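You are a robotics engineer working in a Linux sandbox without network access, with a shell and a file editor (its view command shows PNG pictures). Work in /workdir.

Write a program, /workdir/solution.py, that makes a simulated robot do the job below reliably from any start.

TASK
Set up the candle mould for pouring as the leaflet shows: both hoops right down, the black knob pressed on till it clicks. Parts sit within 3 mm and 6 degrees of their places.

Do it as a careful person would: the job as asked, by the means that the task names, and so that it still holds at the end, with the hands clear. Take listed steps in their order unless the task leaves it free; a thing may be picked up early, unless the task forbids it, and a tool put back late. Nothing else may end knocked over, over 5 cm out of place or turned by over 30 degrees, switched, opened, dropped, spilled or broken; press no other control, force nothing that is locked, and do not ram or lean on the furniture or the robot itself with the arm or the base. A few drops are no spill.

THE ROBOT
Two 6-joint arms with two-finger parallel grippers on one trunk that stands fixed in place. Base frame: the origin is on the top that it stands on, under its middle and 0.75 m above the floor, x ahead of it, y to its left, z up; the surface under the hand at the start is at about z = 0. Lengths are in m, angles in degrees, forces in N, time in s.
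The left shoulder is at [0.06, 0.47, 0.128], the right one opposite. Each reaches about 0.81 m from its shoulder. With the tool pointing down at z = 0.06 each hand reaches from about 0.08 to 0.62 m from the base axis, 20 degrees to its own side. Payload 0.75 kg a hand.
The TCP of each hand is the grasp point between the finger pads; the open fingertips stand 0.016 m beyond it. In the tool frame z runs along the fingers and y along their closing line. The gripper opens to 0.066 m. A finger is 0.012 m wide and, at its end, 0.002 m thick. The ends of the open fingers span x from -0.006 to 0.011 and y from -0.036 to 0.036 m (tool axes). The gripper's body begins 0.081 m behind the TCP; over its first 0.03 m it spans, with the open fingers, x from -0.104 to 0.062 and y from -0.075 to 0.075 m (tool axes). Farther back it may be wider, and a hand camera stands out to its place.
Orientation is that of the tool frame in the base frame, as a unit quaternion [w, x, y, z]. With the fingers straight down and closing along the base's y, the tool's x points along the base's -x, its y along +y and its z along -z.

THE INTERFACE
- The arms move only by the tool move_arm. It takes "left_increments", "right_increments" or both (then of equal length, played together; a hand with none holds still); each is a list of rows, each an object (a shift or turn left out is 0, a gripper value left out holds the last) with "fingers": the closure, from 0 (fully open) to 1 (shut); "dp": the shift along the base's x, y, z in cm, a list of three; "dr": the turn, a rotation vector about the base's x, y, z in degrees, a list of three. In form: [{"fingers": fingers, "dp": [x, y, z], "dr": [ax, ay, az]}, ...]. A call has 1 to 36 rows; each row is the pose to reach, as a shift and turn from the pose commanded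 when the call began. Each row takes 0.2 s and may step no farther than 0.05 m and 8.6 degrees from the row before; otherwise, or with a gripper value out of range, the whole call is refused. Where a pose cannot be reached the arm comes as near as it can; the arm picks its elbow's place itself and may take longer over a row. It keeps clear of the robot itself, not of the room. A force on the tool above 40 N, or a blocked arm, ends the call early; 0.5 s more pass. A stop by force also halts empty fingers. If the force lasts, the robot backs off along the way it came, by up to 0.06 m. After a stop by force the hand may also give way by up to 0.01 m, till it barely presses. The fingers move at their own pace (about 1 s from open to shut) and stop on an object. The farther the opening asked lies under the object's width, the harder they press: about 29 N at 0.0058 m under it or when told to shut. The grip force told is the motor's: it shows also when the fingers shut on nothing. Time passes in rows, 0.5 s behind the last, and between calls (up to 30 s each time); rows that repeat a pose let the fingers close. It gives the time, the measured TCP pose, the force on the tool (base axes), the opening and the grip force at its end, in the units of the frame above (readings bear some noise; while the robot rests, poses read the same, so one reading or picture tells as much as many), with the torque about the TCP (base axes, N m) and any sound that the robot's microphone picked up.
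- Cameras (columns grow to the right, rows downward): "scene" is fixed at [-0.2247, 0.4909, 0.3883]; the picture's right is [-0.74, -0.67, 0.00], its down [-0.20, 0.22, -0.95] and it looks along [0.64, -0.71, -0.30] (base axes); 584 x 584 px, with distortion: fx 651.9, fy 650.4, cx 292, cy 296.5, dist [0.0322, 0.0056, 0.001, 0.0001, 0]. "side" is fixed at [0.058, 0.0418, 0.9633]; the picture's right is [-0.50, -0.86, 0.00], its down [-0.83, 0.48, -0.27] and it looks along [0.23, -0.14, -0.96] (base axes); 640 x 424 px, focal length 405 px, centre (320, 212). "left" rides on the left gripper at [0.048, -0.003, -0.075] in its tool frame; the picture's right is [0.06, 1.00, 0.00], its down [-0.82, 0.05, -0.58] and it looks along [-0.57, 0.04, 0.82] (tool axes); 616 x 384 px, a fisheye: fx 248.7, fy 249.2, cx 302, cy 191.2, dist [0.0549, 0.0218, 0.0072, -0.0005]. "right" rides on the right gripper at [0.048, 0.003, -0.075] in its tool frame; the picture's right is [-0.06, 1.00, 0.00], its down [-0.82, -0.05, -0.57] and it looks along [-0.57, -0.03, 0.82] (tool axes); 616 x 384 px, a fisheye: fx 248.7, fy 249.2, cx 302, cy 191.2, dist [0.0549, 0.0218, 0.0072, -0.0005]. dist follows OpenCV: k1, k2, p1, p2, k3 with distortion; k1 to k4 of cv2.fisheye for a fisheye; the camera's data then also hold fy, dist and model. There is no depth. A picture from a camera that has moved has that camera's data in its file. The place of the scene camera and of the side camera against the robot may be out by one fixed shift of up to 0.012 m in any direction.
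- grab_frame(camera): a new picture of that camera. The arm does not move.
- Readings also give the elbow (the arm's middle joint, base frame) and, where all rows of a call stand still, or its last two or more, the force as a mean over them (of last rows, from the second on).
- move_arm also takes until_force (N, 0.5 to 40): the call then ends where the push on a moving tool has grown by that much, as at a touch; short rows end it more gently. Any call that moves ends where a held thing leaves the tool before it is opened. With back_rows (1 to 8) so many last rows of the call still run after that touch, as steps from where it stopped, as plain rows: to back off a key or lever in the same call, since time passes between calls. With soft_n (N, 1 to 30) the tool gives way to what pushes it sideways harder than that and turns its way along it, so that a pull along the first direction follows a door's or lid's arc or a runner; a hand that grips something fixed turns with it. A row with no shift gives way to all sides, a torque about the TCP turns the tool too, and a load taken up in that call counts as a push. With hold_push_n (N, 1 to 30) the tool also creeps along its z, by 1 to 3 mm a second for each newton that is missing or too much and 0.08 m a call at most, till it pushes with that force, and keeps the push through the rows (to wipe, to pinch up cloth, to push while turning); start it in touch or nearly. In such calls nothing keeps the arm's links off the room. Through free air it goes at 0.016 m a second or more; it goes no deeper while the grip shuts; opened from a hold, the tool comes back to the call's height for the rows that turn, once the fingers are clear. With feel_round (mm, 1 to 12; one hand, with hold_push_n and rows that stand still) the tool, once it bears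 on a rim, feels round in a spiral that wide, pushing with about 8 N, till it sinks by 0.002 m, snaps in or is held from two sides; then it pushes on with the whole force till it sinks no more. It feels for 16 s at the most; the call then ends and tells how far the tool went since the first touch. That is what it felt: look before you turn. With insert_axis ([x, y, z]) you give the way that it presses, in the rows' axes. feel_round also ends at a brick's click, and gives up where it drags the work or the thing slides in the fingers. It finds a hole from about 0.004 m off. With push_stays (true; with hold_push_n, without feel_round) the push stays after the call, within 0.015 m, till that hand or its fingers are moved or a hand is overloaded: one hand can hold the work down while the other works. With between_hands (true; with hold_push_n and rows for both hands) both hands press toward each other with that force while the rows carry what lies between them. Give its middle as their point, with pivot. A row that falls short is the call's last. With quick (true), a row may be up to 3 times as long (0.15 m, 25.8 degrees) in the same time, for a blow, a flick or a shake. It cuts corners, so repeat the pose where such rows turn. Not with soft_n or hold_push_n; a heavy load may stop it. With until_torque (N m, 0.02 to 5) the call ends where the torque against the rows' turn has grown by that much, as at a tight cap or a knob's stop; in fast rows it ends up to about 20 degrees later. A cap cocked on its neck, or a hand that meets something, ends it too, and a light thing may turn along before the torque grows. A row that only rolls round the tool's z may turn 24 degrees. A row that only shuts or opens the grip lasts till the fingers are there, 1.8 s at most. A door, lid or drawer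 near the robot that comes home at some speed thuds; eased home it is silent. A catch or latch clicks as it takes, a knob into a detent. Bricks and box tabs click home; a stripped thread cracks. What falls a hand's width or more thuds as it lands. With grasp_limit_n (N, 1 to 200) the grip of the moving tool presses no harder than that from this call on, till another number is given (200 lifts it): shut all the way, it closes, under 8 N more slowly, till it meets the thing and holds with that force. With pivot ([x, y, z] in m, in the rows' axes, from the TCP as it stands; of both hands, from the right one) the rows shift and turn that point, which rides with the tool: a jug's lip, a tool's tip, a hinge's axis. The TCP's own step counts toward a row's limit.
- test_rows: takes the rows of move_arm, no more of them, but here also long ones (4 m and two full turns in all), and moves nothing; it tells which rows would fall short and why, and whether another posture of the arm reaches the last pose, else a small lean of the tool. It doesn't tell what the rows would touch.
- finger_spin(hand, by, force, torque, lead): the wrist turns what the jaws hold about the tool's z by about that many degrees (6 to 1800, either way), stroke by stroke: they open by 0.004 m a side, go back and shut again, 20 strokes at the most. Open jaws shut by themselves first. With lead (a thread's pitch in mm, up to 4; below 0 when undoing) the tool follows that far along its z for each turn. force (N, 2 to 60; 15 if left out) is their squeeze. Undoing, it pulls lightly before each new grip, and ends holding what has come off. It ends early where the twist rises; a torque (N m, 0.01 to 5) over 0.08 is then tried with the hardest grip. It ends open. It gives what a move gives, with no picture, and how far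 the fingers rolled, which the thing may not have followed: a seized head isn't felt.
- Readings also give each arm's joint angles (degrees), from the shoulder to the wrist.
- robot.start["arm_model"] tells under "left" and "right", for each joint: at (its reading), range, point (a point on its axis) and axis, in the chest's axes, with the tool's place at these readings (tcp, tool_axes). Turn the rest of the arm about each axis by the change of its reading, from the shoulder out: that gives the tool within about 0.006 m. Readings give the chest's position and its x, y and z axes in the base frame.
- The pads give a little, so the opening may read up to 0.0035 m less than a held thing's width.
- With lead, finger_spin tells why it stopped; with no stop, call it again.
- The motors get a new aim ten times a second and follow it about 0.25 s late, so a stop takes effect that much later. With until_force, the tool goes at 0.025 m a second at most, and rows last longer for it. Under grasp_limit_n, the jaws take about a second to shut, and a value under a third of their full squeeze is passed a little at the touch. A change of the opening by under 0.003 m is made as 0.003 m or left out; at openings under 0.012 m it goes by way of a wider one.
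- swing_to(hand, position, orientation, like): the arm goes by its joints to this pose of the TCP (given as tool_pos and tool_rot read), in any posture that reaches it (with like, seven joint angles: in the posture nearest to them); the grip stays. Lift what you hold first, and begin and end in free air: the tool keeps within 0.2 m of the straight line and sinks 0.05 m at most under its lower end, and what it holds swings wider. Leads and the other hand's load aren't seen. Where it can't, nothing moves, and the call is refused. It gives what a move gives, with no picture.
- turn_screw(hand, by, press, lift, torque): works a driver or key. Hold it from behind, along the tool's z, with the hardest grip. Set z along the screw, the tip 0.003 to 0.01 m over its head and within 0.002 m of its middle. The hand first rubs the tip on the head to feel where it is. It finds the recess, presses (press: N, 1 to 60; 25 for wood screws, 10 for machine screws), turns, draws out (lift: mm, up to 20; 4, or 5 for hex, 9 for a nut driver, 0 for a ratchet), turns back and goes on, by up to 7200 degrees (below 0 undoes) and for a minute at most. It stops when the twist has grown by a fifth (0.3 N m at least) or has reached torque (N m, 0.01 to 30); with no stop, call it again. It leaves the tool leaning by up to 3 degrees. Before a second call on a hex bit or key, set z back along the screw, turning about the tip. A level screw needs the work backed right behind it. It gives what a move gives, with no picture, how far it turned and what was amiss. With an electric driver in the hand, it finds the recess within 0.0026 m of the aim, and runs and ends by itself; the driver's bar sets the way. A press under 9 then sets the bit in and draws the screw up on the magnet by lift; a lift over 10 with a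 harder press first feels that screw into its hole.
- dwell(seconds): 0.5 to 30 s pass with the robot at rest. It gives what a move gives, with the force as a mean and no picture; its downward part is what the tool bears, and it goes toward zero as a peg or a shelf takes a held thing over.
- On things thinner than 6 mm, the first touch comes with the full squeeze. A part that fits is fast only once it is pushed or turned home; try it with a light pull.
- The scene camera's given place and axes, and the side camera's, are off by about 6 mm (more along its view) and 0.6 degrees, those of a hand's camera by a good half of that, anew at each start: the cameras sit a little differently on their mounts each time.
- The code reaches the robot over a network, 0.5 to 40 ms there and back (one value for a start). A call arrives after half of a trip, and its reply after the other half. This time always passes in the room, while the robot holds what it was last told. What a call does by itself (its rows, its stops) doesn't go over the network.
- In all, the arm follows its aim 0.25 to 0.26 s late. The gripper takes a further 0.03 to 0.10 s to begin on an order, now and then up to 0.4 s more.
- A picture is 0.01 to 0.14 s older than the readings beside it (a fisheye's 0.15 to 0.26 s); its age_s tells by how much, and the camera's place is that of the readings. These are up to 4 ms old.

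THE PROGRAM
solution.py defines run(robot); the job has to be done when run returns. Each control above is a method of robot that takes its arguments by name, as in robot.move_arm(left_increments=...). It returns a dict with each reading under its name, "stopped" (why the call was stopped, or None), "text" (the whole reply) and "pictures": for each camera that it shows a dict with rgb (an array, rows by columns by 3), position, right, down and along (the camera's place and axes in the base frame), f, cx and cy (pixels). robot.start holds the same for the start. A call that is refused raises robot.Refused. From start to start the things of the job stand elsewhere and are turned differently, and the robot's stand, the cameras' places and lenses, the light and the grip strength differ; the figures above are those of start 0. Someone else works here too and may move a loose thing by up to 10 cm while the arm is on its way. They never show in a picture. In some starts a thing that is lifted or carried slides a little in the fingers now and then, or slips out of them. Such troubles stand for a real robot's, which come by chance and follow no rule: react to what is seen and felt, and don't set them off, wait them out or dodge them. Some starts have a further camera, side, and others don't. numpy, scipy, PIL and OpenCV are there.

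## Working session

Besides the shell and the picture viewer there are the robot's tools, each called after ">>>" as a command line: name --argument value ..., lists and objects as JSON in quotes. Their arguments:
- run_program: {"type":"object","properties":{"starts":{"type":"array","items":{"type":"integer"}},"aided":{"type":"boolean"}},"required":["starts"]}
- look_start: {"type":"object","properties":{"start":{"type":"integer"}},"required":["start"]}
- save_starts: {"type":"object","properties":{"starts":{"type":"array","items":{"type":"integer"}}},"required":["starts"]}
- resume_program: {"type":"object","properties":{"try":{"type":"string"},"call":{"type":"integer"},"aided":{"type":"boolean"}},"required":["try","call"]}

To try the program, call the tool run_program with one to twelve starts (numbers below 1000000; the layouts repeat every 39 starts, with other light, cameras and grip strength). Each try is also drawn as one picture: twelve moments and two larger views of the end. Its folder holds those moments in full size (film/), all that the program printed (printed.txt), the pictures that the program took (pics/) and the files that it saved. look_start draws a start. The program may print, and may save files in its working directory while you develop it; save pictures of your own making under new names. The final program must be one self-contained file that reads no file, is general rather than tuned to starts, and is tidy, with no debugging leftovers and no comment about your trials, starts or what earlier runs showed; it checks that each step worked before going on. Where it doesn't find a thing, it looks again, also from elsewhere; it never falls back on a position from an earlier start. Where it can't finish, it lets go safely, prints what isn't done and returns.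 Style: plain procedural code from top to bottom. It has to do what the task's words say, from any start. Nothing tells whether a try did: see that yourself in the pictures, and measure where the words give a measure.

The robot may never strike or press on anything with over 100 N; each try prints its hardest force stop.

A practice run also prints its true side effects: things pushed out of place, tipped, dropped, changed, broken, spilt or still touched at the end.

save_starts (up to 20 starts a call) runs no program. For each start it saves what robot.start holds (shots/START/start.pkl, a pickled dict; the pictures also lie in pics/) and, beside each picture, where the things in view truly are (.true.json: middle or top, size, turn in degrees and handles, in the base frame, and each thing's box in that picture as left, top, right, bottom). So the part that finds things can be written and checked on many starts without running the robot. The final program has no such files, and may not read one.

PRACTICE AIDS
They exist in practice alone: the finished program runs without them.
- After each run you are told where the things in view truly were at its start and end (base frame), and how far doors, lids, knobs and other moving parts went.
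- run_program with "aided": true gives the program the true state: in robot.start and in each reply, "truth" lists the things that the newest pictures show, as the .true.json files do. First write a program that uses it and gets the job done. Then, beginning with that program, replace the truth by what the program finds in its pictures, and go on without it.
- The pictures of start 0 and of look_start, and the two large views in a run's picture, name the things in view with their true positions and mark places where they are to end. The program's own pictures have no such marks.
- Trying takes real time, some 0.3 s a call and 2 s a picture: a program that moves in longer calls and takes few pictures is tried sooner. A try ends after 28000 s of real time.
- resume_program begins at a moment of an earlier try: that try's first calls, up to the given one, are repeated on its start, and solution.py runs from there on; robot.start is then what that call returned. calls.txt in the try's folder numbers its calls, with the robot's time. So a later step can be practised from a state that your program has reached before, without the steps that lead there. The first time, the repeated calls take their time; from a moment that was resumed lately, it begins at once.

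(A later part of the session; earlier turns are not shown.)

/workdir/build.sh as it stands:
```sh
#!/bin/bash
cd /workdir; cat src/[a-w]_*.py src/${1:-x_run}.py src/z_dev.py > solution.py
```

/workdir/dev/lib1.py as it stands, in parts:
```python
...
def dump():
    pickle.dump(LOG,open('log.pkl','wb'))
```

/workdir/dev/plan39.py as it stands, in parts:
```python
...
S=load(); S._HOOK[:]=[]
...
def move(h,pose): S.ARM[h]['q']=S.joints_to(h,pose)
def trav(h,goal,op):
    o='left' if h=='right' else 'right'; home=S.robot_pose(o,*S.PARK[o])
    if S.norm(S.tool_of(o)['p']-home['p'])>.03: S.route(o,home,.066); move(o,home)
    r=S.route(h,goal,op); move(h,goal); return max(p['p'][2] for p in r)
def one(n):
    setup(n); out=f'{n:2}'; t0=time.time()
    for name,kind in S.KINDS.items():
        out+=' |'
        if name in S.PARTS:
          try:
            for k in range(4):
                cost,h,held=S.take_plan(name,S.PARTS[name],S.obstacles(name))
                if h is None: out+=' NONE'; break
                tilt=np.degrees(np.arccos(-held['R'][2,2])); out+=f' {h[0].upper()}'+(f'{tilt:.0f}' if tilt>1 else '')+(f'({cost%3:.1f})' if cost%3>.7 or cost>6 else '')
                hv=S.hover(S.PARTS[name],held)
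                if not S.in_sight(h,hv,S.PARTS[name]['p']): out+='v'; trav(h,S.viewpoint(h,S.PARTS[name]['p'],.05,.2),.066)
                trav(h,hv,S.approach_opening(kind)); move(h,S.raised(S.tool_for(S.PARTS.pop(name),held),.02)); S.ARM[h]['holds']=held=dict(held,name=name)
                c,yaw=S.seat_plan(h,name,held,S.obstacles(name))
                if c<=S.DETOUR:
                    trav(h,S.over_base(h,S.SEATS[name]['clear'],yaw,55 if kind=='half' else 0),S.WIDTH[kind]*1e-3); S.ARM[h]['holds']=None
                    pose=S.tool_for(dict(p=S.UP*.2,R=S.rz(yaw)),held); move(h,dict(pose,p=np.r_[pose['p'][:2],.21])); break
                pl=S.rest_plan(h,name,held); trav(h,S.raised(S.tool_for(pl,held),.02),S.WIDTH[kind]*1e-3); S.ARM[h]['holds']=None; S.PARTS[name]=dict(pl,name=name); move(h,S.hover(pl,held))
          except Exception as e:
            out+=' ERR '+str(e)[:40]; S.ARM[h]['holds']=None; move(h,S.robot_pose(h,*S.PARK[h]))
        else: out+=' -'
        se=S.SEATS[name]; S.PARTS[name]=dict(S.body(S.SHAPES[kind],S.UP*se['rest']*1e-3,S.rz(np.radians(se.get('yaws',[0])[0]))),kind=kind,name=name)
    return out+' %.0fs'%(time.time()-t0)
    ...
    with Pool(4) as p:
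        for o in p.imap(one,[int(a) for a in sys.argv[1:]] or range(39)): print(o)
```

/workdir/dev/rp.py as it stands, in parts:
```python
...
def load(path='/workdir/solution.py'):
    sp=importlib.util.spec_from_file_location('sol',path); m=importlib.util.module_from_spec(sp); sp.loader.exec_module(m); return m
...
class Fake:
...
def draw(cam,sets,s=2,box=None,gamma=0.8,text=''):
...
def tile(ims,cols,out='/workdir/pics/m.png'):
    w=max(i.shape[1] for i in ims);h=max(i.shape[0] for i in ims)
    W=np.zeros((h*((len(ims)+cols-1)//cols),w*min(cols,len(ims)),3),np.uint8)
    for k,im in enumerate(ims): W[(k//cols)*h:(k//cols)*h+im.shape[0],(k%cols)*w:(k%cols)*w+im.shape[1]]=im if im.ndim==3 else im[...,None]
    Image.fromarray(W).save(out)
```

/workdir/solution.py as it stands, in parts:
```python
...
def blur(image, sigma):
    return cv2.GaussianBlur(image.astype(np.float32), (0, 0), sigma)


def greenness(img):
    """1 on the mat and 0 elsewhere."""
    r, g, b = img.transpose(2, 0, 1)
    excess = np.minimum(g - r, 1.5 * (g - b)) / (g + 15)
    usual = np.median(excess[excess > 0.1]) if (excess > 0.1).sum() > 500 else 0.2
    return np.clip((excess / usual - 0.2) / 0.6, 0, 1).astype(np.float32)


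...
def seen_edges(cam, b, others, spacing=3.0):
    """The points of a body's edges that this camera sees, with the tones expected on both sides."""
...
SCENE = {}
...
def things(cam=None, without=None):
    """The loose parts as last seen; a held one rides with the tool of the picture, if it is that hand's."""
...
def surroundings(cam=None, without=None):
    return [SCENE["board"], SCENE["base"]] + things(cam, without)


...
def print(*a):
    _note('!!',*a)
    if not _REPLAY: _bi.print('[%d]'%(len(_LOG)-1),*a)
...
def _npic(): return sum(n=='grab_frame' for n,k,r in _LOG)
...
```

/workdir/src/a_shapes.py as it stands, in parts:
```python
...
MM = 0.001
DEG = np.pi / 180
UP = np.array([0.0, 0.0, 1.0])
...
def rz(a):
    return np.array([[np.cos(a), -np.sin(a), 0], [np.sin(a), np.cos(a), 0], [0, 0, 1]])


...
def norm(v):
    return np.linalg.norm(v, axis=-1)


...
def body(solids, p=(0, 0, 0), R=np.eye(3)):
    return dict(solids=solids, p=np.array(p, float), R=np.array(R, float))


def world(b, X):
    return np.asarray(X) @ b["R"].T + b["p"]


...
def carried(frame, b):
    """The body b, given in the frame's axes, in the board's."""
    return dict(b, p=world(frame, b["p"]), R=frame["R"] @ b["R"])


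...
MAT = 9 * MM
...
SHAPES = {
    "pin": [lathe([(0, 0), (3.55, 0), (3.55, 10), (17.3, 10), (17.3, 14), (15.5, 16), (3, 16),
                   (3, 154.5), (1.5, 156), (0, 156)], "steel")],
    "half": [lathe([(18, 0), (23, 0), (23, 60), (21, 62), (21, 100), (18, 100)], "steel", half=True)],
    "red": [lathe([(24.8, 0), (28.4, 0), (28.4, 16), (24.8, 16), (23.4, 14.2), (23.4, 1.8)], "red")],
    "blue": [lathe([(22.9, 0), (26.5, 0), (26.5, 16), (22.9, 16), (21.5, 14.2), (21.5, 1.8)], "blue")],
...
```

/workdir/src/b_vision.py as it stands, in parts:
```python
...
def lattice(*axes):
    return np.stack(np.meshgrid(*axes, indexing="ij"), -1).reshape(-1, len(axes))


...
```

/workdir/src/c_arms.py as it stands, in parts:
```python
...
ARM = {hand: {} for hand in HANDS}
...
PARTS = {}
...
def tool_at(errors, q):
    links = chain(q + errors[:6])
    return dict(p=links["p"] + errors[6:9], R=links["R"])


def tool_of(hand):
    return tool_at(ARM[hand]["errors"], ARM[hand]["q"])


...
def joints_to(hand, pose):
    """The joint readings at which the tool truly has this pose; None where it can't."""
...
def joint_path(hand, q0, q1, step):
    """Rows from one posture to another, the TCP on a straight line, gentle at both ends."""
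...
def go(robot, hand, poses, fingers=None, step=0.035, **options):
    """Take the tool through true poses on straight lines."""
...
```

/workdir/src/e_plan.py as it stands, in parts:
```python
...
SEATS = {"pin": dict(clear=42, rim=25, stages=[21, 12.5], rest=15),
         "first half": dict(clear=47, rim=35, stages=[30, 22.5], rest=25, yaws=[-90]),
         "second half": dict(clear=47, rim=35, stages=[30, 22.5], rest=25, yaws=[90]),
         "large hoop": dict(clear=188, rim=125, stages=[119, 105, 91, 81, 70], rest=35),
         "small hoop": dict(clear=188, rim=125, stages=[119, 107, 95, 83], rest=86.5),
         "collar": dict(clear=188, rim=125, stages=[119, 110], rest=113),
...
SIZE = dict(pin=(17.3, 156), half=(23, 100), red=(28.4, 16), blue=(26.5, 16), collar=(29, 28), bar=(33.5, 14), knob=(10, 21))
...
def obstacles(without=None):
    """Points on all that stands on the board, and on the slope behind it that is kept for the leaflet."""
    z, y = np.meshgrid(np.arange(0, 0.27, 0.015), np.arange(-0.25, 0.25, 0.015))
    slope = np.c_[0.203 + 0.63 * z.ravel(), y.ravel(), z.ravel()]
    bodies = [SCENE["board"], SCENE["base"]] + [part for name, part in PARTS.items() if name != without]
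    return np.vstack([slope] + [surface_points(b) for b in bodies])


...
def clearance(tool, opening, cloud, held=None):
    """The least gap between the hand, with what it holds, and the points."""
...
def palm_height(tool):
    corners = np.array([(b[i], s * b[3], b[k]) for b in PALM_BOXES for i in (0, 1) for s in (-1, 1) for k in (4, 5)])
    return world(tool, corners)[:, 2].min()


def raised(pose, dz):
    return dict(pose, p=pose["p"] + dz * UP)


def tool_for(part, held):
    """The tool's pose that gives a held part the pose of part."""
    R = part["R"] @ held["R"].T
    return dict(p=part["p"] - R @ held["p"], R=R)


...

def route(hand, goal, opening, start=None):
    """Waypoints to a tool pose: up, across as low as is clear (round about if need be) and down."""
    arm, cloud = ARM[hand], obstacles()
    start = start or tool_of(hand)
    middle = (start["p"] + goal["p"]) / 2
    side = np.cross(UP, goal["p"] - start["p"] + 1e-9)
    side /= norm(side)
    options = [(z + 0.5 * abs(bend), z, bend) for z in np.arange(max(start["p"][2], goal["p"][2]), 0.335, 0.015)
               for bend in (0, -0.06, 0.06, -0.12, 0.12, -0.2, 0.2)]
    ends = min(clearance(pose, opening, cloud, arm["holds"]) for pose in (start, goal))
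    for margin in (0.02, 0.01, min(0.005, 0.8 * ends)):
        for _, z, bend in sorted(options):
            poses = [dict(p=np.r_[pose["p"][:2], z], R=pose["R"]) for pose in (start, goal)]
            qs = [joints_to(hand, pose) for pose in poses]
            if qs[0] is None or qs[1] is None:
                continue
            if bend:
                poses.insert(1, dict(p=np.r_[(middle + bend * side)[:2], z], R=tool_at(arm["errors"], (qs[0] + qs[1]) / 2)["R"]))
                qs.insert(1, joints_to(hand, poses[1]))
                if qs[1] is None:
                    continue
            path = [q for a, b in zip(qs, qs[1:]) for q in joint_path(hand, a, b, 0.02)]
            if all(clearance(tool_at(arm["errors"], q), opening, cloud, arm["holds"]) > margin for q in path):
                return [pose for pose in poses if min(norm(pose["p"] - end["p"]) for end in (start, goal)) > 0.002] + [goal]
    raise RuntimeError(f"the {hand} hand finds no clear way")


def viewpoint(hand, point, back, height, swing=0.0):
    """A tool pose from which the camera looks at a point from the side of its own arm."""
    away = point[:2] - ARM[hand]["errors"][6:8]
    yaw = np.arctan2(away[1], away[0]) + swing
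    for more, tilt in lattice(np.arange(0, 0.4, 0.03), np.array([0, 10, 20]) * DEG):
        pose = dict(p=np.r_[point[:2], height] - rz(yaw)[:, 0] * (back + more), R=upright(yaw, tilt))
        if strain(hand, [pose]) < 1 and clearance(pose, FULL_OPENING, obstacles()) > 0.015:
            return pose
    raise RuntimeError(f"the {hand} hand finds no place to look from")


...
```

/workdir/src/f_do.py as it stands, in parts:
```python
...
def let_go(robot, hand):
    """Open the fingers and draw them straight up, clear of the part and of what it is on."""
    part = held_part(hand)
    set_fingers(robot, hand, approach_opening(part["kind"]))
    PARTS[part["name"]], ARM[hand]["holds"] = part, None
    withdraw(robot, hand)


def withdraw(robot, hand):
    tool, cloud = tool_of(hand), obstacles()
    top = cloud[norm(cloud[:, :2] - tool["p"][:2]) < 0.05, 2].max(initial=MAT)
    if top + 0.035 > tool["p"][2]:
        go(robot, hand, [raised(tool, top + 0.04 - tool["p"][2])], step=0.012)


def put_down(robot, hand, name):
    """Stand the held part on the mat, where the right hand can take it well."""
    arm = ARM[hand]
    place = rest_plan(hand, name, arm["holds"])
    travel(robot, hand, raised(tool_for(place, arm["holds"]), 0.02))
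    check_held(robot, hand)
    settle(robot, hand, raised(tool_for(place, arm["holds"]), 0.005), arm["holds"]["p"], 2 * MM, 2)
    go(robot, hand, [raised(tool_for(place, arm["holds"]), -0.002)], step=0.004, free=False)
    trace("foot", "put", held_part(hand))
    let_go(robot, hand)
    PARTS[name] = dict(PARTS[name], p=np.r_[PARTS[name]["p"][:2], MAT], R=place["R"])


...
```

```bash
cd /workdir && python3 - <<'EOF'
s=open('src/e_plan.py').read()
a=s.index('def route('); b=s.index('def viewpoint')
s=s[:a]+'''def lifted(hand, pose, z):
    """The pose at another height, drawn toward the shoulder as far as the arm's reach asks; None if that fails."""
    back = ARM[hand]["errors"][6:8] - pose["p"][:2]
    for share in np.arange(0, 0.45, 0.03):
        moved = dict(p=np.r_[pose["p"][:2] + share * back, z], R=pose["R"])
        q = joints_to(hand, moved)
        if q is not None and q[2] > 25 * DEG:
            return moved
    return None


def ways_between(hand, start, goal):
    """Lists of waypoints that go up, across (round about, perhaps) and down; short and low ones first."""
    way = goal["p"] - start["p"] + 1e-9
    side = np.cross(UP, way) / norm(way[:2])
    lowest = 0 if ARM[hand]["holds"] or norm(way[:2]) < 0.04 else 0.15
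    ups, downs = ([pose for pose in [end] + [lifted(hand, end, z) for z in np.arange(end["p"][2] + 0.025, 0.335, 0.025)]
                   if pose and pose["p"][2] > lowest] for end in (start, goal))
    halfway = tool_at(ARM[hand]["errors"], (ARM[hand]["q"] + joints_to(hand, goal)) / 2)["R"]
    bends = [[lifted(hand, dict(p=start["p"] + way / 2 + bend * side, R=halfway), z)]
             for bend in (0, -0.06, 0.06, -0.12, 0.12, -0.2, 0.2) for z in np.arange(0.05, 0.335, 0.04) if z > lowest]
    ways = [[start, up] + bend + [down, goal] for up in ups for down in downs for bend in [[]] + bends if all(bend)]

    def effort(poses):
        p = np.array([pose["p"] for pose in poses])
        return norm(np.diff(p, axis=0)) @ (0.4 + p[1:, 2] + p[:-1, 2]) + 0.01 * len(p)
    return sorted(ways, key=effort)


def route(hand, goal, opening):
    """Waypoints on a clear way to a tool pose.  Near its ends the way may be as tight as they are."""
    arm, cloud, start = ARM[hand], obstacles(), tool_of(hand)
    if joints_to(hand, goal) is None:
        raise RuntimeError(f"the {hand} hand can't reach {goal['p'].round(3)}")

    def gap(tool):
        return min(clearance(tool, opening, cloud, arm["holds"]), headroom(tool, arm["holds"]))

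    def leeway(a, b):
        q = [arm["q"] if pose is start else joints_to(hand, pose) for pose in (a, b)]
        tools = [tool_at(arm["errors"], q) for q in joint_path(hand, *q, 0.015)]
        gaps = [(gap(tool), min(tight + 0.2 * norm(tool["p"] - p) for p, tight in ends)) for tool in tools]
        return min((gap for gap, enough in gaps if gap < enough), default=np.inf)

    ends = [(pose["p"], 0.7 * gap(pose) - 0.001) for pose in (start, goal)]
    ways, known = ways_between(hand, start, goal), {}
    for margin in (0.02, 0.01, 0.005):
        for poses in ways:
            legs = [(a, b) for a, b in zip(poses, poses[1:]) if a is not b]
            for a, b in sorted(legs, key=lambda leg: (id(leg[0]), id(leg[1])) not in known):
                if (id(a), id(b)) not in known:
                    known[id(a), id(b)] = leeway(a, b)
                if known[id(a), id(b)] < margin:
                    break
            else:
                return [b for _, b in legs]
    raise RuntimeError(f"the {hand} hand finds no clear way")


'''+s[b:]
s=s.replace('''def raised(pose, dz):''','''def lowest_point(part):
    radius, height = np.array(SIZE[part["kind"]]) * MM
    upness = part["R"][2, 2]
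    return part["p"][2] + min(0, height * upness) - radius * np.sqrt(max(0, 1 - upness ** 2))


def headroom(tool, held=None):
    """How high the hand, with what it holds, is over the mat."""
    tips = world(tool, lattice([-1, 11.3], [-34, 34], [15.6]) * MM)[:, 2].min()
    return min(palm_height(tool), tips, lowest_point(carried(tool, held)) if held else np.inf) - MAT


def raised(pose, dz):''')
open('src/e_plan.py','w').write(s)
s=open('src/f_do.py').read()
a=s.index('def withdraw('); b=s.index('def put_down')
s=s[:a]+'''def withdraw(robot, hand):
    """Draw the empty hand back along its fingers until nothing is near them."""
    tool, cloud, goal = tool_of(hand), obstacles(), None
    for back in np.arange(0.02, 0.15, 0.01):
        pose = dict(tool, p=world(tool, [0, 0, -back]))
        if joints_to(hand, pose) is None:
            break
        goal = pose
        if clearance(pose, 0, cloud) > 0.016 and headroom(pose) > 0.03:
            break
    if goal:
        go(robot, hand, [goal], step=0.012)


'''+s[b:]
s=s.replace('"""Open the fingers and draw them straight up, clear of the part and of what it is on."""\n    part','part')
open('src/f_do.py','w').write(s)
s=open('dev/plan39.py').read()
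s=s.replace("pose=S.tool_for(dict(p=S.UP*.2,R=S.rz(yaw)),held); move(h,dict(pose,p=np.r_[pose['p'][:2],.21])); break","se=S.SEATS[name]; S.PARTS[name]=dict(S.body(S.SHAPES[kind],S.UP*se['rest']*1e-3,S.rz(yaw)),kind=kind,name=name)\n                    move(h,S.tool_for(dict(p=S.UP*se['stages'][-1]*1e-3,R=S.rz(yaw)),held)); S.withdraw(None,h); trav(h,S.viewpoint(h,S.PARTS[name]['p'],.09,.16 if se['rest']<100 else .21),.066); break")
s=s.replace("def trav(","S.go=lambda robot,h,poses,**k: move(h,poses[-1])\ndef trav(").replace("Pool(4)","Pool(2)").replace("range(39)","[n for n in range(39) if n!=36]")
open('dev/plan39.py','w').write(s)
EOF
./build.sh; cd dev; OMP_NUM_THREADS=1 python3 plan39.py 2>&1 | tail -40
```

```text
 0 | R10 | L R | R | R | R | R | R | L R 6s
 1 | R20(1.1)v | R | L R | R | R | R | R | R20(0.9) 4s
 2 | R | R | R | R | R | R | R | L R 4s
 3 | R | R(1.7) | R | R | R | R10 | R | L R 6s
 4 | R | L R | R | R | R | R | R | L R 10s
 5 | R30(1.1)v | L R | L R | R | R | R | R | L R 4s
 6 | L40(1.5)v | R | L R | R | R | R | R | L R 4s
 7 | L30(1.5)v | R | R | R | R | R | R | L R 7s
 8 | L30(1.5)v | L R | R | R | R | R20(0.8) | R | L R 6s
 9 | R30(1.1)v | L R | R | R | R | R | R(1.9) | L R 5s
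10 | L30(1.5)v | R | L R | R | R | R | R | L R 4s
11 | R30(1.1)v | L R | R | R | R | R | R | L R 4s
12 | R20(0.7)v | R | L R | R | R | R | R | L R 4s
13 | L30(1.5)v | R(0.7) | R | R | R | R | R | L R 4s
14 | - | R | L R | R | R | R | R | L R 4s
15 | R10 | L R | R | R | R | R | R | L R 6s
16 | R | L R | R | R | R | R | R(1.7) | L R 8s
17 | R30(1.1)v | L R | R | R | R | R | R | L10 R 7s
18 | L30(1.1)v | L R | R | R | R | R30(1.2) | R | L R 8s
19 | R20(0.7)v | R | L R | R | R | R20(1.0) | R | L R 5s
20 | R | R | L R | R | R | R | R | L R 4s
21 | L30(1.5)v | L R | R | R | R | R | R | L R 5s
22 | - | R(1.0) | R | R | R | R | R | L R 7s
23 | R | L R | R | R | R | R40(1.9) | R | L R 4s
24 | L30(1.5)v | L R | R | R | R | R40(1.9) | R | L R 6s
25 | R10 | R | R | R | R | R | R(1.0) | L R 5s
26 | L40(1.9)v | R | R | R | R | R | R | L R 6s
27 | R10 | L R | R | R | R | R10 | R | L R 6s
28 | R20(0.7)v | R(1.4) | L R | R | R | R | R | L R 4s
29 | R30(1.1)v | L R | R | R | R | R30(1.4) | R | L R 5s
30 | R20(0.7)v | L R | L R | R | R | R | R | L R 4s
31 | R10 | R | R | R | R | R | R | L R 4s
32 | - | L R | R | R | R | R | R | L R 6s
33 | R10 | R(1.1) | R | R | R | R | R | L R 5s
34 | R20(0.7)v | L R | R | R | R | R40(1.9) | R | L R 5s
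35 | R30(1.1)v | R | L R | R | R | R | R | L R 4s
37 | R10 | L R | L R | R | R | R10 | NONE | L R 4s
38 | L30(1.5)v | R(1.5) | L R | R | R | R | R | L R 5s
```

>>> run_program --starts '[1,6,23,5]'

```text
start 1: the program ran to its end; ended at 529 s after 249 calls; force stops 0; side effects: none; picture: runs/015_start1/film.png
truly, at the start (base frame, m): wick pin middle [0.43, -0.009, 0.087], turned -45.0 degrees; mould half middle [0.286, 0.071, 0.059], turned -8.0 degrees; mould half middle [0.196, -0.203, 0.059], turned 141.0 degrees; large hoop middle [0.198, -0.299, 0.017], turned -140.0 degrees; small hoop middle [0.176, -0.39, 0.017], turned -95.0 degrees; pouring collar middle [0.436, -0.23, 0.023], turned -32.0 degrees; centring bar middle [0.436, -0.467, 0.016], turned -50.0 degrees; wick knob middle [0.407, 0.062, 0.02], turned -43.0 degrees; tea towel middle [0.372, 0.4, 0.003], its own corners [[0.486, 0.567, 0.001], [0.481, 0.565, 0.003], [0.482, 0.559, 0.004], [0.482, 0.554, 0.006]], 26% lying open; mould base middle [0.315, -0.215, 0.022], turned -90.0 degrees; mould kit board middle [0.335, -0.215, 0.011], turned -90.0 degrees; ball finial middle [0.41, -0.26, 0.672], turned -90.0 degrees; folded pink t-shirt middle [0.545, 0.55, 0.66], turned -91.0 degrees; mould leaflet middle [0.62, -0.215, 0.133], turned -90.0 degrees; folded pink t-shirt middle [0.542, 0.545, 0.681], turned -89.0 degrees; pillar candle middle [0.41, -0.18, 0.695], turned -90.0 degrees
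truly, at the end (base frame, m): wick pin middle [0.315, -0.214, 0.093], turned -54.0 degrees; mould half middle [0.315, -0.203, 0.075], turned 90.0 degrees; mould half middle [0.315, -0.226, 0.075], turned -89.0 degrees; large hoop middle [0.314, -0.215, 0.043], turned 174.0 degrees; small hoop middle [0.314, -0.214, 0.095], turned -83.0 degrees; pouring collar middle [0.315, -0.215, 0.127], turned -1.0 degrees; centring bar middle [0.316, -0.214, 0.148], turned 90.0 degrees; wick knob middle [0.316, -0.214, 0.168], turned -58.0 degrees; tea towel middle [0.372, 0.4, 0.003], its own corners [[0.486, 0.567, 0.001], [0.481, 0.565, 0.003], [0.482, 0.559, 0.004], [0.482, 0.554, 0.006]], 26% lying open; mould base middle [0.315, -0.215, 0.022], turned -90.0 degrees; mould kit board middle [0.335, -0.215, 0.011], turned -90.0 degrees
[129] large hoop: it isn't where it was
[159] small hoop: it isn't where it was
[169] small hoop: it isn't where it was

start 6: the program ran to its end; ended at 1003 s after 452 calls; force stops 0; side effects: none; picture: runs/015_start6/film.png
truly, at the start (base frame, m): wick pin middle [0.521, 0.016, 0.087], turned 25.0 degrees; mould half middle [0.318, 0.17, 0.059], turned 142.0 degrees; mould half middle [0.233, 0.002, 0.059], turned -101.0 degrees; large hoop middle [0.237, -0.302, 0.017], turned 91.0 degrees; small hoop middle [0.314, -0.362, 0.017], turned 179.0 degrees; pouring collar middle [0.51, -0.229, 0.023], turned -155.0 degrees; centring bar middle [0.408, -0.423, 0.016], turned 145.0 degrees; wick knob middle [0.413, 0.146, 0.02], turned -54.0 degrees; mould base middle [0.365, -0.115, 0.022], turned -90.0 degrees; mould kit board middle [0.385, -0.115, 0.011], turned -90.0 degrees; mould leaflet middle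 [0.67, -0.115, 0.133], turned -90.0 degrees
truly, at the end (base frame, m): wick pin middle [0.365, -0.115, 0.093], turned 15.0 degrees; mould half middle [0.318, 0.17, 0.059], turned 142.0 degrees; mould half middle [0.233, 0.002, 0.059], turned -101.0 degrees; large hoop middle [0.237, -0.302, 0.017], turned 91.0 degrees; small hoop middle [0.314, -0.362, 0.017], turned 179.0 degrees; pouring collar middle [0.51, -0.229, 0.023], turned -155.0 degrees; centring bar middle [0.408, -0.423, 0.016], turned 145.0 degrees; wick knob middle [0.413, 0.146, 0.02], turned -54.0 degrees; tea towel middle [0.422, 0.5, 0.003], its own corners [[0.536, 0.667, 0.001], [0.531, 0.665, 0.003], [0.532, 0.658, 0.004], [0.532, 0.654, 0.006]], 26% lying open
[121] pin: it won't go down
[165] first half: it is nowhere to be seen
[187] first half: it is nowhere to be seen
[209] first half: it is nowhere to be seen
[231] first half: it is nowhere to be seen
[253] first half: it is nowhere to be seen
[275] first half: it is nowhere to be seen
[297] first half: it is nowhere to be seen
[319] first half: it is nowhere to be seen
[341] first half: it is nowhere to be seen
[363] first half: it is nowhere to be seen
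[385] first half: it is nowhere to be seen
[407] first half: it is nowhere to be seen
[429] first half: it is nowhere to be seen
[451] first half: it is nowhere to be seen
[451] Not done: first half

start 23: the program ran to its end; ended at 472 s after 223 calls; force stops 0; side effects: none; picture: runs/015_start23/film.png
truly, at the start (base frame, m): wick pin middle [0.471, -0.171, 0.087], turned -125.0 degrees; mould half middle [0.294, -0.006, 0.059], turned -122.0 degrees; mould half middle [0.25, 0.165, 0.059], turned -12.0 degrees; large hoop middle [0.289, -0.256, 0.017], turned -173.0 degrees; small hoop middle [0.315, -0.335, 0.017], turned -90.0 degrees; pouring collar middle [0.514, 0.047, 0.023], turned -93.0 degrees; centring bar middle [0.394, -0.41, 0.016], turned -48.0 degrees; wick knob middle [0.4, 0.167, 0.02], turned 47.0 degrees; tea towel middle [0.421, 0.5, 0.003], its own corners [[0.536, 0.667, 0.001], [0.531, 0.665, 0.003], [0.532, 0.659, 0.004], [0.532, 0.654, 0.006]], 26% lying open; mould base middle [0.365, -0.115, 0.022], turned -90.0 degrees; mould kit board middle [0.385, -0.115, 0.011], turned -90.0 degrees
truly, at the end (base frame, m): wick pin middle [0.366, -0.114, 0.093], turned -61.0 degrees; mould half middle [0.366, -0.126, 0.075], turned -91.0 degrees; mould half middle [0.366, -0.103, 0.075], turned 89.0 degrees; large hoop middle [0.366, -0.115, 0.043], turned 169.0 degrees; small hoop middle [0.366, -0.114, 0.095], turned -79.0 degrees; pouring collar middle [0.366, -0.114, 0.127], turned -81.0 degrees; centring bar middle [0.366, -0.114, 0.148], turned 89.0 degrees; wick knob middle [0.366, -0.114, 0.168], turned 32.0 degrees; tea towel middle [0.421, 0.5, 0.003], its own corners [[0.536, 0.667, 0.001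], [0.531, 0.665, 0.003], [0.532, 0.659, 0.004], [0.532, 0.654, 0.006]], 26% lying open

start 5: the program ran to its end; ended at 569 s after 269 calls; force stops 0; side effects: none; picture: runs/015_start5/film.png
truly, at the start (base frame, m): wick pin middle [0.488, -0.029, 0.087], turned -169.0 degrees; mould half middle [0.277, 0.102, 0.059], turned 164.0 degrees; mould half middle [0.33, 0.063, 0.059], turned 96.0 degrees; large hoop middle [0.315, -0.245, 0.017], turned -90.0 degrees; small hoop middle [0.23, -0.316, 0.017], turned 3.0 degrees; pouring collar middle [0.513, -0.196, 0.023], turned -60.0 degrees; centring bar middle [0.493, -0.37, 0.016], turned 52.0 degrees; wick knob middle [0.385, 0.119, 0.02], turned 63.0 degrees; mould base middle [0.365, -0.115, 0.022], turned -90.0 degrees; mould kit board middle [0.385, -0.115, 0.011], turned -90.0 degrees; mould leaflet middle [0.67, -0.115, 0.133], turned -90.0 degrees; lantern kit board middle [0.575, -0.115, 0.662], turned -90.0 degrees
truly, at the end (base frame, m): wick pin middle [0.365, -0.115, 0.093], turned -177.0 degrees; mould half middle [0.366, -0.103, 0.075], turned 90.0 degrees; mould half middle [0.366, -0.126, 0.075], turned -90.0 degrees; large hoop middle [0.366, -0.115, 0.043], turned -56.0 degrees; small hoop middle [0.365, -0.115, 0.095], turned 0.0 degrees; pouring collar middle [0.366, -0.115, 0.127], turned -90.0 degrees; centring bar middle [0.366, -0.115, 0.148], turned 90.0 degrees; wick knob middle [0.365, -0.115, 0.168], turned 3.0 degrees; tea towel middle [0.422, 0.5, 0.003], its own corners [[0.536, 0.667, 0.001], [0.531, 0.665, 0.003], [0.532, 0.658, 0.004], [0.532, 0.654, 0.006]], 26% lying open
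[117] large hoop: it isn't where it was
[199] bar: the right arm was stopped: stopped in row 7 (right hand): the held thing left the tool; the commanded pose is now the measured one
```

```bash
cd /workdir/runs && head -75 015_start6/notes.txt | cut -c1-150; echo ...; grep -n "^==\|^!!\|judge" 015_start6/notes.txt | sed -n 3,10p
```

```text
== pin (call 23, pic 10)
  take pin 1.43 left tilt 40 (156.3 131.0 9.1)
  fit pic11 pin 0.44/104 (156.1 131.8 9.0) moved (-0.2 0.8 -0.0) (0.0 -0.0 0.0)
  fit pic12 pin 0.54/259 (156.2 131.8 9.3) moved (0.1 0.0 0.3) (-0.0 0.0 4.4)
  settle 1 (-0.5 0.5 -1.2)
  shut 4.6
== pin (call 31, pic 12)
  held pic13 pin 0.59/243 at (-5.4 2.4 40.4) change (0.8 0.4 -2.1) (-0.1 1.8 0.2)
  settle 5 (-0.9 -0.4 -0.1)
  foot 21 (1.3 -1.5 26.3) [4.9, -7.5, 2.6]
  held pic14 pin 0.56/226 at (0.2 0.6 29.9) change (0.2 -0.5 -0.7) (0.2 0.5 -0.4)
  base 0.51/135 (-0.9 0.4 -0.0)
  settle 3 (-0.0 -0.3 0.6)
  foot 21 (0.6 -1.5 26.4) [0.8, -2.0, 1.8]
  held pic15 pin 0.57/224 at (-1.4 2.9 29.6) change (1.1 -0.1 -1.0) (0.1 1.0 -0.1)
  base 0.57/171 (-0.1 0.2 -0.0)
  settle 5 (0.7 -0.6 0.3)
  foot 21 (-0.1 0.9 24.4) [-4.0, 6.8, -3.3]
  held pic16 pin 0.58/220 at (-2.0 2.7 31.2) change (1.5 -0.1 -1.5) (0.0 1.6 -0.0)
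  settle 3 (-0.1 -0.3 -0.1)
  foot 21 (2.5 -1.8 26.3) [-1.2, 0.1, 0.3]
  held pic17 pin 0.56/208 at (0.8 1.2 30.8) change (0.5 0.2 -0.2) (-0.1 0.3 0.2)
  settle 3 (-0.1 -0.5 -0.0)
  foot 21 (1.2 -2.1 26.2) [-0.3, -1.2, 0.7]
  held pic18 pin 0.55/200 at (-0.0 3.6 32.6) change (1.0 0.1 -1.0) (-0.0 1.0 0.0)
  base 0.51/116 (0.6 1.6 -0.0)
  settle 5 (-0.5 -0.5 -0.7)
  foot 21 (1.0 -0.2 25.6) [-0.7, 0.2, 0.1]
  held pic19 pin 0.53/191 at (-0.3 2.4 31.9) change (1.0 -0.2 -0.9) (0.1 0.9 -0.2)
  base 0.60/138 (0.7 -0.3 -0.0)
  settle 2 (-0.1 0.1 0.5)
  foot 21 (1.0 -1.9 26.1) [-2.0, 4.2, 0.5]
  held pic20 pin 0.53/186 at (1.3 1.0 31.5) change (0.6 0.1 -0.5) (-0.0 0.5 0.0)
  settle 5 (0.3 -0.4 -0.3)
  foot 21 (1.8 -2.1 26.3) [1.0, -5.8, 0.4]
  held pic21 pin 0.54/192 at (1.4 -0.0 31.4) change (0.1 0.2 -0.0) (-0.1 0.0 0.1)
  settle 5 (-0.0 -0.4 -0.5)
  foot 21 (1.8 -1.7 25.9) [-3.1, 4.7, -0.6]
  register pic22 0.57/289 (2.7 -1.9 -0.4)
  held pic22 pin 0.54/192 at (2.4 -0.5 32.9) change (0.0 -0.0 0.2) (0.0 -0.1 -0.0)
  settle 3 (-0.3 -0.3 -0.5)
  foot 21 (0.9 -0.7 26.0) [0.3, -0.1, -0.5]
  held pic23 pin 0.56/197 at (1.3 -2.3 37.0) change (-0.0 -0.0 0.0) (0.0 -0.0 -0.0)
  base 0.66/94 (0.8 -1.2 0.0)
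  settle 2 (0.1 0.2 -0.5)
  foot 21 (1.6 -4.2 25.9) [0.9, -2.2, -0.4]
  held pic24 pin 0.53/188 at (1.1 -2.3 32.6) change (0.0 -0.1 -0.2) (0.0 0.1 -0.1)
  base 0.14/24 (-0.3 -0.9 -0.0)
  settle 5 (-1.6 -0.0 -0.5)
  foot 21 (1.5 -2.6 25.9) [1.3, -1.8, -0.4]
  register pic25 0.56/294 (2.7 -1.8 -0.3)
  held pic25 pin 0.55/193 at (0.6 -0.7 32.1) change (0.0 0.1 0.0) (-0.0 -0.0 0.1)
!! pin: it won't go down
== pin (call 122, pic 25)
  held pic26 pin 0.56/197 at (-0.5 -1.7 44.0) change (0.0 0.0 0.4) (-0.0 -0.2 0.0)
  base 0.66/61 (-0.6 0.1 -0.0)
  settle 5 (-0.3 0.1 -0.6)
  foot 21 (-0.3 -0.3 23.7) [1.8, -3.2, -0.5]
  held pic27 pin 0.54/190 at (-2.2 0.3 32.8) change (0.4 0.1 -0.8) (-0.0 0.8 0.1)
  base 0.16/30 (-1.6 0.9 -0.0)
  settle 5 (-0.4 -0.1 -0.4)
  foot 21 (-0.8 0.9 22.0) [-0.7, 0.7, -0.9]
  foot 12.5 (0.5 -0.7 15.8) [-2.3, 5.2, -0.7]
  judge pic28 pin 0.53/132 (-0.7 1.4 17.3) moved (0.9 0.4 2.3) (-0.9 -0.4 -0.0)
== first half (call 144, pic 28)
!! first half: it is nowhere to be seen
== first half (call 165, pic 38)
!! first half: it is nowhere to be seen
== first half (call 187, pic 48)
!! first half: it is nowhere to be seen
== first half (call 209, pic 58)
!! first half: it is nowhere to be seen
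== first half (call 231, pic 68)
!! first half: it is nowhere to be seen
== first half (call 253, pic 78)
...
53:!! pin: it won't go down
54:== pin (call 122, pic 25)
64:  judge pic28 pin 0.53/132 (-0.7 1.4 17.3) moved (0.9 0.4 2.3) (-0.9 -0.4 -0.0)
65:== first half (call 144, pic 28)
66:!! first half: it is nowhere to be seen
67:== first half (call 165, pic 38)
68:!! first half: it is nowhere to be seen
69:== first half (call 187, pic 48)
```

```bash
cd /workdir/runs && for r in 015_start1 015_start5; do echo $r; grep -B4 -A6 '^!!' $r/notes.txt | cut -c1-170; done; grep -h "judge\|register" 015_start{1,5,23}/notes.txt | cut -c1-130; tail -qn1 015*/notes.txt
```

```text
015_start1
== large hoop (call 125, pic 37)
  take large hoop 0.11 right tilt 0 (-117.0 -84.2 9.1)
  fit pic38 large hoop 0.56/220 (-116.8 -84.6 9.1) moved (0.3 -0.4 0.0) (-0.0 0.0 1.9)
  fit pic39 large hoop 0.13/76 (-116.6 -84.8 9.2) moved (0.2 -0.1 0.1) (-0.0 -0.0 0.8)
!! large hoop: it isn't where it was
== large hoop (call 131, pic 39)
== large hoop (call 135, pic 41)
  take large hoop 0.10 right tilt 0 (-117.1 -83.7 9.0)
  fit pic42 large hoop 0.55/213 (-116.7 -84.0 9.0) moved (0.4 -0.3 0.0) (0.0 -0.0 5.7)
  fit pic43 large hoop 0.40/218 (-116.7 -84.5 9.1) moved (-0.1 -0.5 0.1) (-0.0 -0.0 1.2)
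  settle 1 (-0.6 0.6 -0.2)
--
  judge pic46 large hoop 0.65/91 (-1.9 -0.9 36.2) moved (-0.7 0.1 1.2) (0.4 -0.4 0.0)
== small hoop (call 157, pic 46)
  take small hoop 0.52 right tilt 0 (-139.5 -174.5 9.1)
  fit pic47 small hoop 0.20/73 (-138.6 -175.5 9.1) moved (0.9 -1.0 0.0) (-0.0 0.0 -3.7)
!! small hoop: it isn't where it was
== small hoop (call 161, pic 47)
== small hoop (call 165, pic 49)
  take small hoop 0.52 right tilt 0 (-139.0 -174.6 9.0)
  fit pic50 small hoop 0.23/85 (-138.4 -174.9 9.0) moved (0.5 -0.2 0.0) (-0.0 0.0 8.4)
  fit pic51 small hoop 0.15/80 (-137.9 -175.2 9.1) moved (0.5 -0.3 0.1) (-0.0 0.0 -7.9)
!! small hoop: it isn't where it was
== small hoop (call 171, pic 51)
== small hoop (call 175, pic 53)
  take small hoop 0.53 right tilt 0 (-139.5 -175.0 9.0)
  fit pic54 small hoop 0.36/134 (-138.7 -175.2 9.0) moved (0.8 -0.2 0.0) (-0.0 0.0 3.1)
  fit pic55 small hoop 0.26/139 (-137.9 -174.6 9.1) moved (0.8 0.6 0.1) (-0.0 0.0 7.6)
  settle 0 (0.4 0.2 -0.2)
015_start5
== large hoop (call 113, pic 30)
  take large hoop 0.08 right tilt 0 (-49.5 -130.5 9.0)
  fit pic31 large hoop 0.39/143 (-50.3 -130.5 9.0) moved (-0.8 -0.1 -0.0) (-0.0 0.0 8.2)
  fit pic32 large hoop 0.15/77 (-49.9 -130.6 9.1) moved (0.4 -0.1 0.1) (-0.0 0.0 1.6)
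!! large hoop: it isn't where it was
== large hoop (call 119, pic 32)
== large hoop (call 123, pic 34)
  take large hoop 0.07 right tilt 0 (-49.9 -129.6 9.0)
  fit pic35 large hoop 0.48/178 (-50.1 -130.4 9.0) moved (-0.2 -0.8 0.0) (-0.0 0.0 -1.2)
  fit pic36 large hoop 0.39/194 (-49.6 -130.3 9.2) moved (0.5 0.0 0.2) (0.0 0.0 -15.5)
  settle 2 (-0.1 -0.4 0.9)
--
  settle 0 (-0.7 0.6 1.0)
  shut 15.0
== bar (call 198, pic 51)
  call 199 stopped in row 7 (right hand): the held thing left the tool; the commanded pose is now the measured one ['stopped in row 7 (right hand): the held thing left th
!! bar: the right arm was stopped: stopped in row 7 (right hand): the held thing left the tool; the commanded pose is now the measured one
== bar (call 202, pic 51)
== bar (call 206, pic 53)
  take bar 0.12 right tilt 0 (91.1 -177.1 6.5)
  fit pic54 bar 0.62/95 (90.8 -176.9 7.3) moved (-0.4 0.2 0.8) (1.5 -1.0 0.2)
  fit pic55 bar 0.59/138 (90.7 -177.5 9.2) moved (-0.1 -0.5 2.0) (-1.4 -0.3 0.2)
  settle 1 (0.2 -0.2 0.7)
  register pic11 0.80/259 (-2.2 -0.4 -2.2)
  judge pic14 pin 0.36/90 (-0.2 -0.4 16.2) moved (-0.5 -0.1 1.2) (0.2 -0.2 -0.0)
  judge pic29 first half 0.58/104 (0.2 0.5 24.6) moved (-0.3 0.9 -0.4) (-0.6 0.6 1.5)
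  judge pic37 second half 0.57/84 (-1.3 -0.3 25.0) moved (0.0 0.0 -0.0) (-0.2 0.6 -2.6)
  judge pic46 large hoop 0.65/91 (-1.9 -0.9 36.2) moved (-0.7 0.1 1.2) (0.4 -0.4 0.0)
  judge pic58 small hoop 0.55/74 (-0.5 0.3 87.4) moved (-0.1 0.6 0.9) (0.3 0.3 -0.3)
  judge pic63 collar 0.45/110 (-0.9 -0.5 112.9) moved (-0.6 -0.3 -0.1) (-0.1 0.6 0.0)
  register pic64 0.68/119 (0.6 1.9 -2.8)
  judge pic67 bar 0.51/73 (0.2 -0.5 140.8) moved (-0.1 0.0 -0.2) (-0.5 -0.7 -0.8)
  judge pic71 knob 0.55/44 (0.0 0.0 158.3) moved (-0.2 0.5 0.8) (-1.1 -0.8 -0.0)
  judge pic14 pin 0.51/121 (0.3 -0.9 15.6) moved (0.3 -0.8 0.6) (-0.3 0.0 -0.0)
  judge pic22 first half 0.69/119 (0.1 -0.1 23.6) moved (-0.3 -0.1 -1.4) (-0.3 0.4 -0.8)
  judge pic30 second half 0.54/77 (0.3 -0.6 25.2) moved (0.3 -0.2 0.2) (0.3 0.1 -0.4)
  judge pic39 large hoop 0.74/99 (0.4 -0.6 37.4) moved (0.6 -0.4 2.4) (1.0 0.0 -0.0)
  judge pic44 small hoop 0.61/88 (-0.1 -0.3 87.4) moved (0.3 0.0 0.9) (-0.4 -0.1 -0.0)
  judge pic49 collar 0.55/133 (-0.2 -0.5 113.5) moved (-0.1 -0.1 0.5) (-0.3 0.4 -0.0)
  judge pic57 bar 0.62/86 (1.0 -0.3 140.0) moved (0.2 -0.1 -1.0) (-0.5 -0.2 -0.2)
  judge pic64 knob 0.67/53 (-0.1 -0.1 157.5) moved (0.2 0.1 -0.0) (-0.1 0.1 0.0)
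  judge pic14 pin 0.49/121 (0.1 -0.6 15.6) moved (-0.1 -0.5 0.6) (-0.1 0.0 0.0)
  judge pic19 first half 0.65/118 (-0.1 0.6 24.2) moved (-0.1 0.2 -0.8) (-0.3 0.7 -0.4)
  judge pic27 second half 0.71/106 (0.0 0.2 24.6) moved (-0.3 0.2 -0.4) (0.2 -0.1 3.1)
  judge pic32 large hoop 0.76/112 (0.2 -0.1 36.1) moved (-0.1 -0.3 1.1) (0.9 -0.5 0.0)
  judge pic37 small hoop 0.57/86 (0.6 0.4 87.8) moved (0.5 0.2 1.3) (-1.0 1.3 1.2)
  judge pic42 collar 0.52/135 (0.4 -0.4 114.1) moved (0.4 -0.0 1.1) (-0.6 0.4 -0.2)
  judge pic46 bar 0.57/84 (-0.2 0.4 141.7) moved (-0.5 0.7 0.7) (-1.0 -0.8 -1.5)
  judge pic53 knob 0.67/53 (-0.2 -0.1 158.0) moved (0.0 0.5 0.5) (-0.4 -0.2 -0.0)
cpu 28 s, calls 249, pictures 71
cpu 22 s, calls 223, pictures 53
cpu 25 s, calls 269, pictures 64
cpu 57 s, calls 452, pictures 168
```

```bash
cd /workdir/dev && cat > collect.py <<'EOF'
"""Replay runs with their own solution.py and store every picture with the state at that time."""
from rp import *
import copy,io,contextlib
def collect(run):
    out=f'/workdir/runs/{run}/cams.pkl'
    if os.path.exists(out): return pickle.load(open(out,'rb'))
    S=load(f'/workdir/runs/{run}/solution.py'); D=dict(events=[],survey=None)
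    def slim(cam): return {k:v for k,v in cam.items() if k not in('img','green','looks','grain','free')}
    def hook(tag,*a):
        if tag in('fit','held','judge'): D['events'].append(dict(tag=tag,pic=S._npic(),cam=slim(a[0]),part=a[1],was=a[2],PARTS=dict(S.PARTS),SCENE=dict(S.SCENE),holds={h:S.ARM[h]['holds'] for h in S.HANDS}))
    gb=S.get_bearings
    def g(robot):
        c=gb(robot); D['survey']=[slim(x) for x in c]; return c
    S.get_bearings=g; S._HOOK.append(hook); F=Fake(run)
    with contextlib.redirect_stdout(io.StringIO()):
        try: S.run(F)
        except End: pass
    D['rgb']=[list(r['pictures'].values())[0]['rgb'] for n,k,r in F.L if n=='grab_frame']
    pickle.dump(D,open(out,'wb')); return D
def full(S,D,cam,pic):
    img=S.blur(D['rgb'][pic-1],0.6); return dict(cam,img=img,green=S.greenness(img))
def survey(S,D): return [full(S,D,c,i+1) for i,c in enumerate(D['survey'])]
def state(S,e):
    S.PARTS.clear(); S.PARTS.update(e['PARTS']); S.SCENE.update(e['SCENE'])
    for h in S.HANDS: S.ARM[h]['holds']=e['holds'][h]
if __name__=='__main__':
    from multiprocessing import Pool
    def f(r): collect(r); return r
    with Pool(2) as p: print(p.map(f,sys.argv[1:]))
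EOF
cat > show.py <<'EOF'
"""show.py RUN:pic,pic ... [z] [raw]"""
from collect import *
S=load(); ims=[]
for a in sys.argv[1:]:
    if ':' not in a: continue
    run,pics=a.split(':'); D=collect(run)
    for p in map(int,pics.split(',')):
        es=[e for e in D['events'] if e['pic']==p]; sets=[]
        if es:
            e=es[-1]; state(S,e); cam=full(S,D,e['cam'],p)
            if 'raw' not in sys.argv: sets=[(S.seen_edges(cam,e['part'],S.surroundings(cam,e['part'].get('name')))['uv'],(255,0,255)),(S.seen_edges(cam,S.body(S.BOARD+S.BASE),S.things(cam))['uv'],(0,255,255))]
        else: cam=dict(img=D['rgb'][p-1].astype(np.float32))
        ims.append(draw(cam,sets,2.2 if 'z' in sys.argv else 1,(175,0,435,220) if 'z' in sys.argv else None,text=f'{run[4:]} {p}'))
tile(ims,3)
EOF
OMP_NUM_THREADS=1 python3 collect.py 015_start{1,5,6,23}; python3 show.py 015_start1:39,47,51 015_start5:32 015_start6:7,8 raw
```

```text
['015_start1', '015_start5', '015_start6', '015_start23']
```

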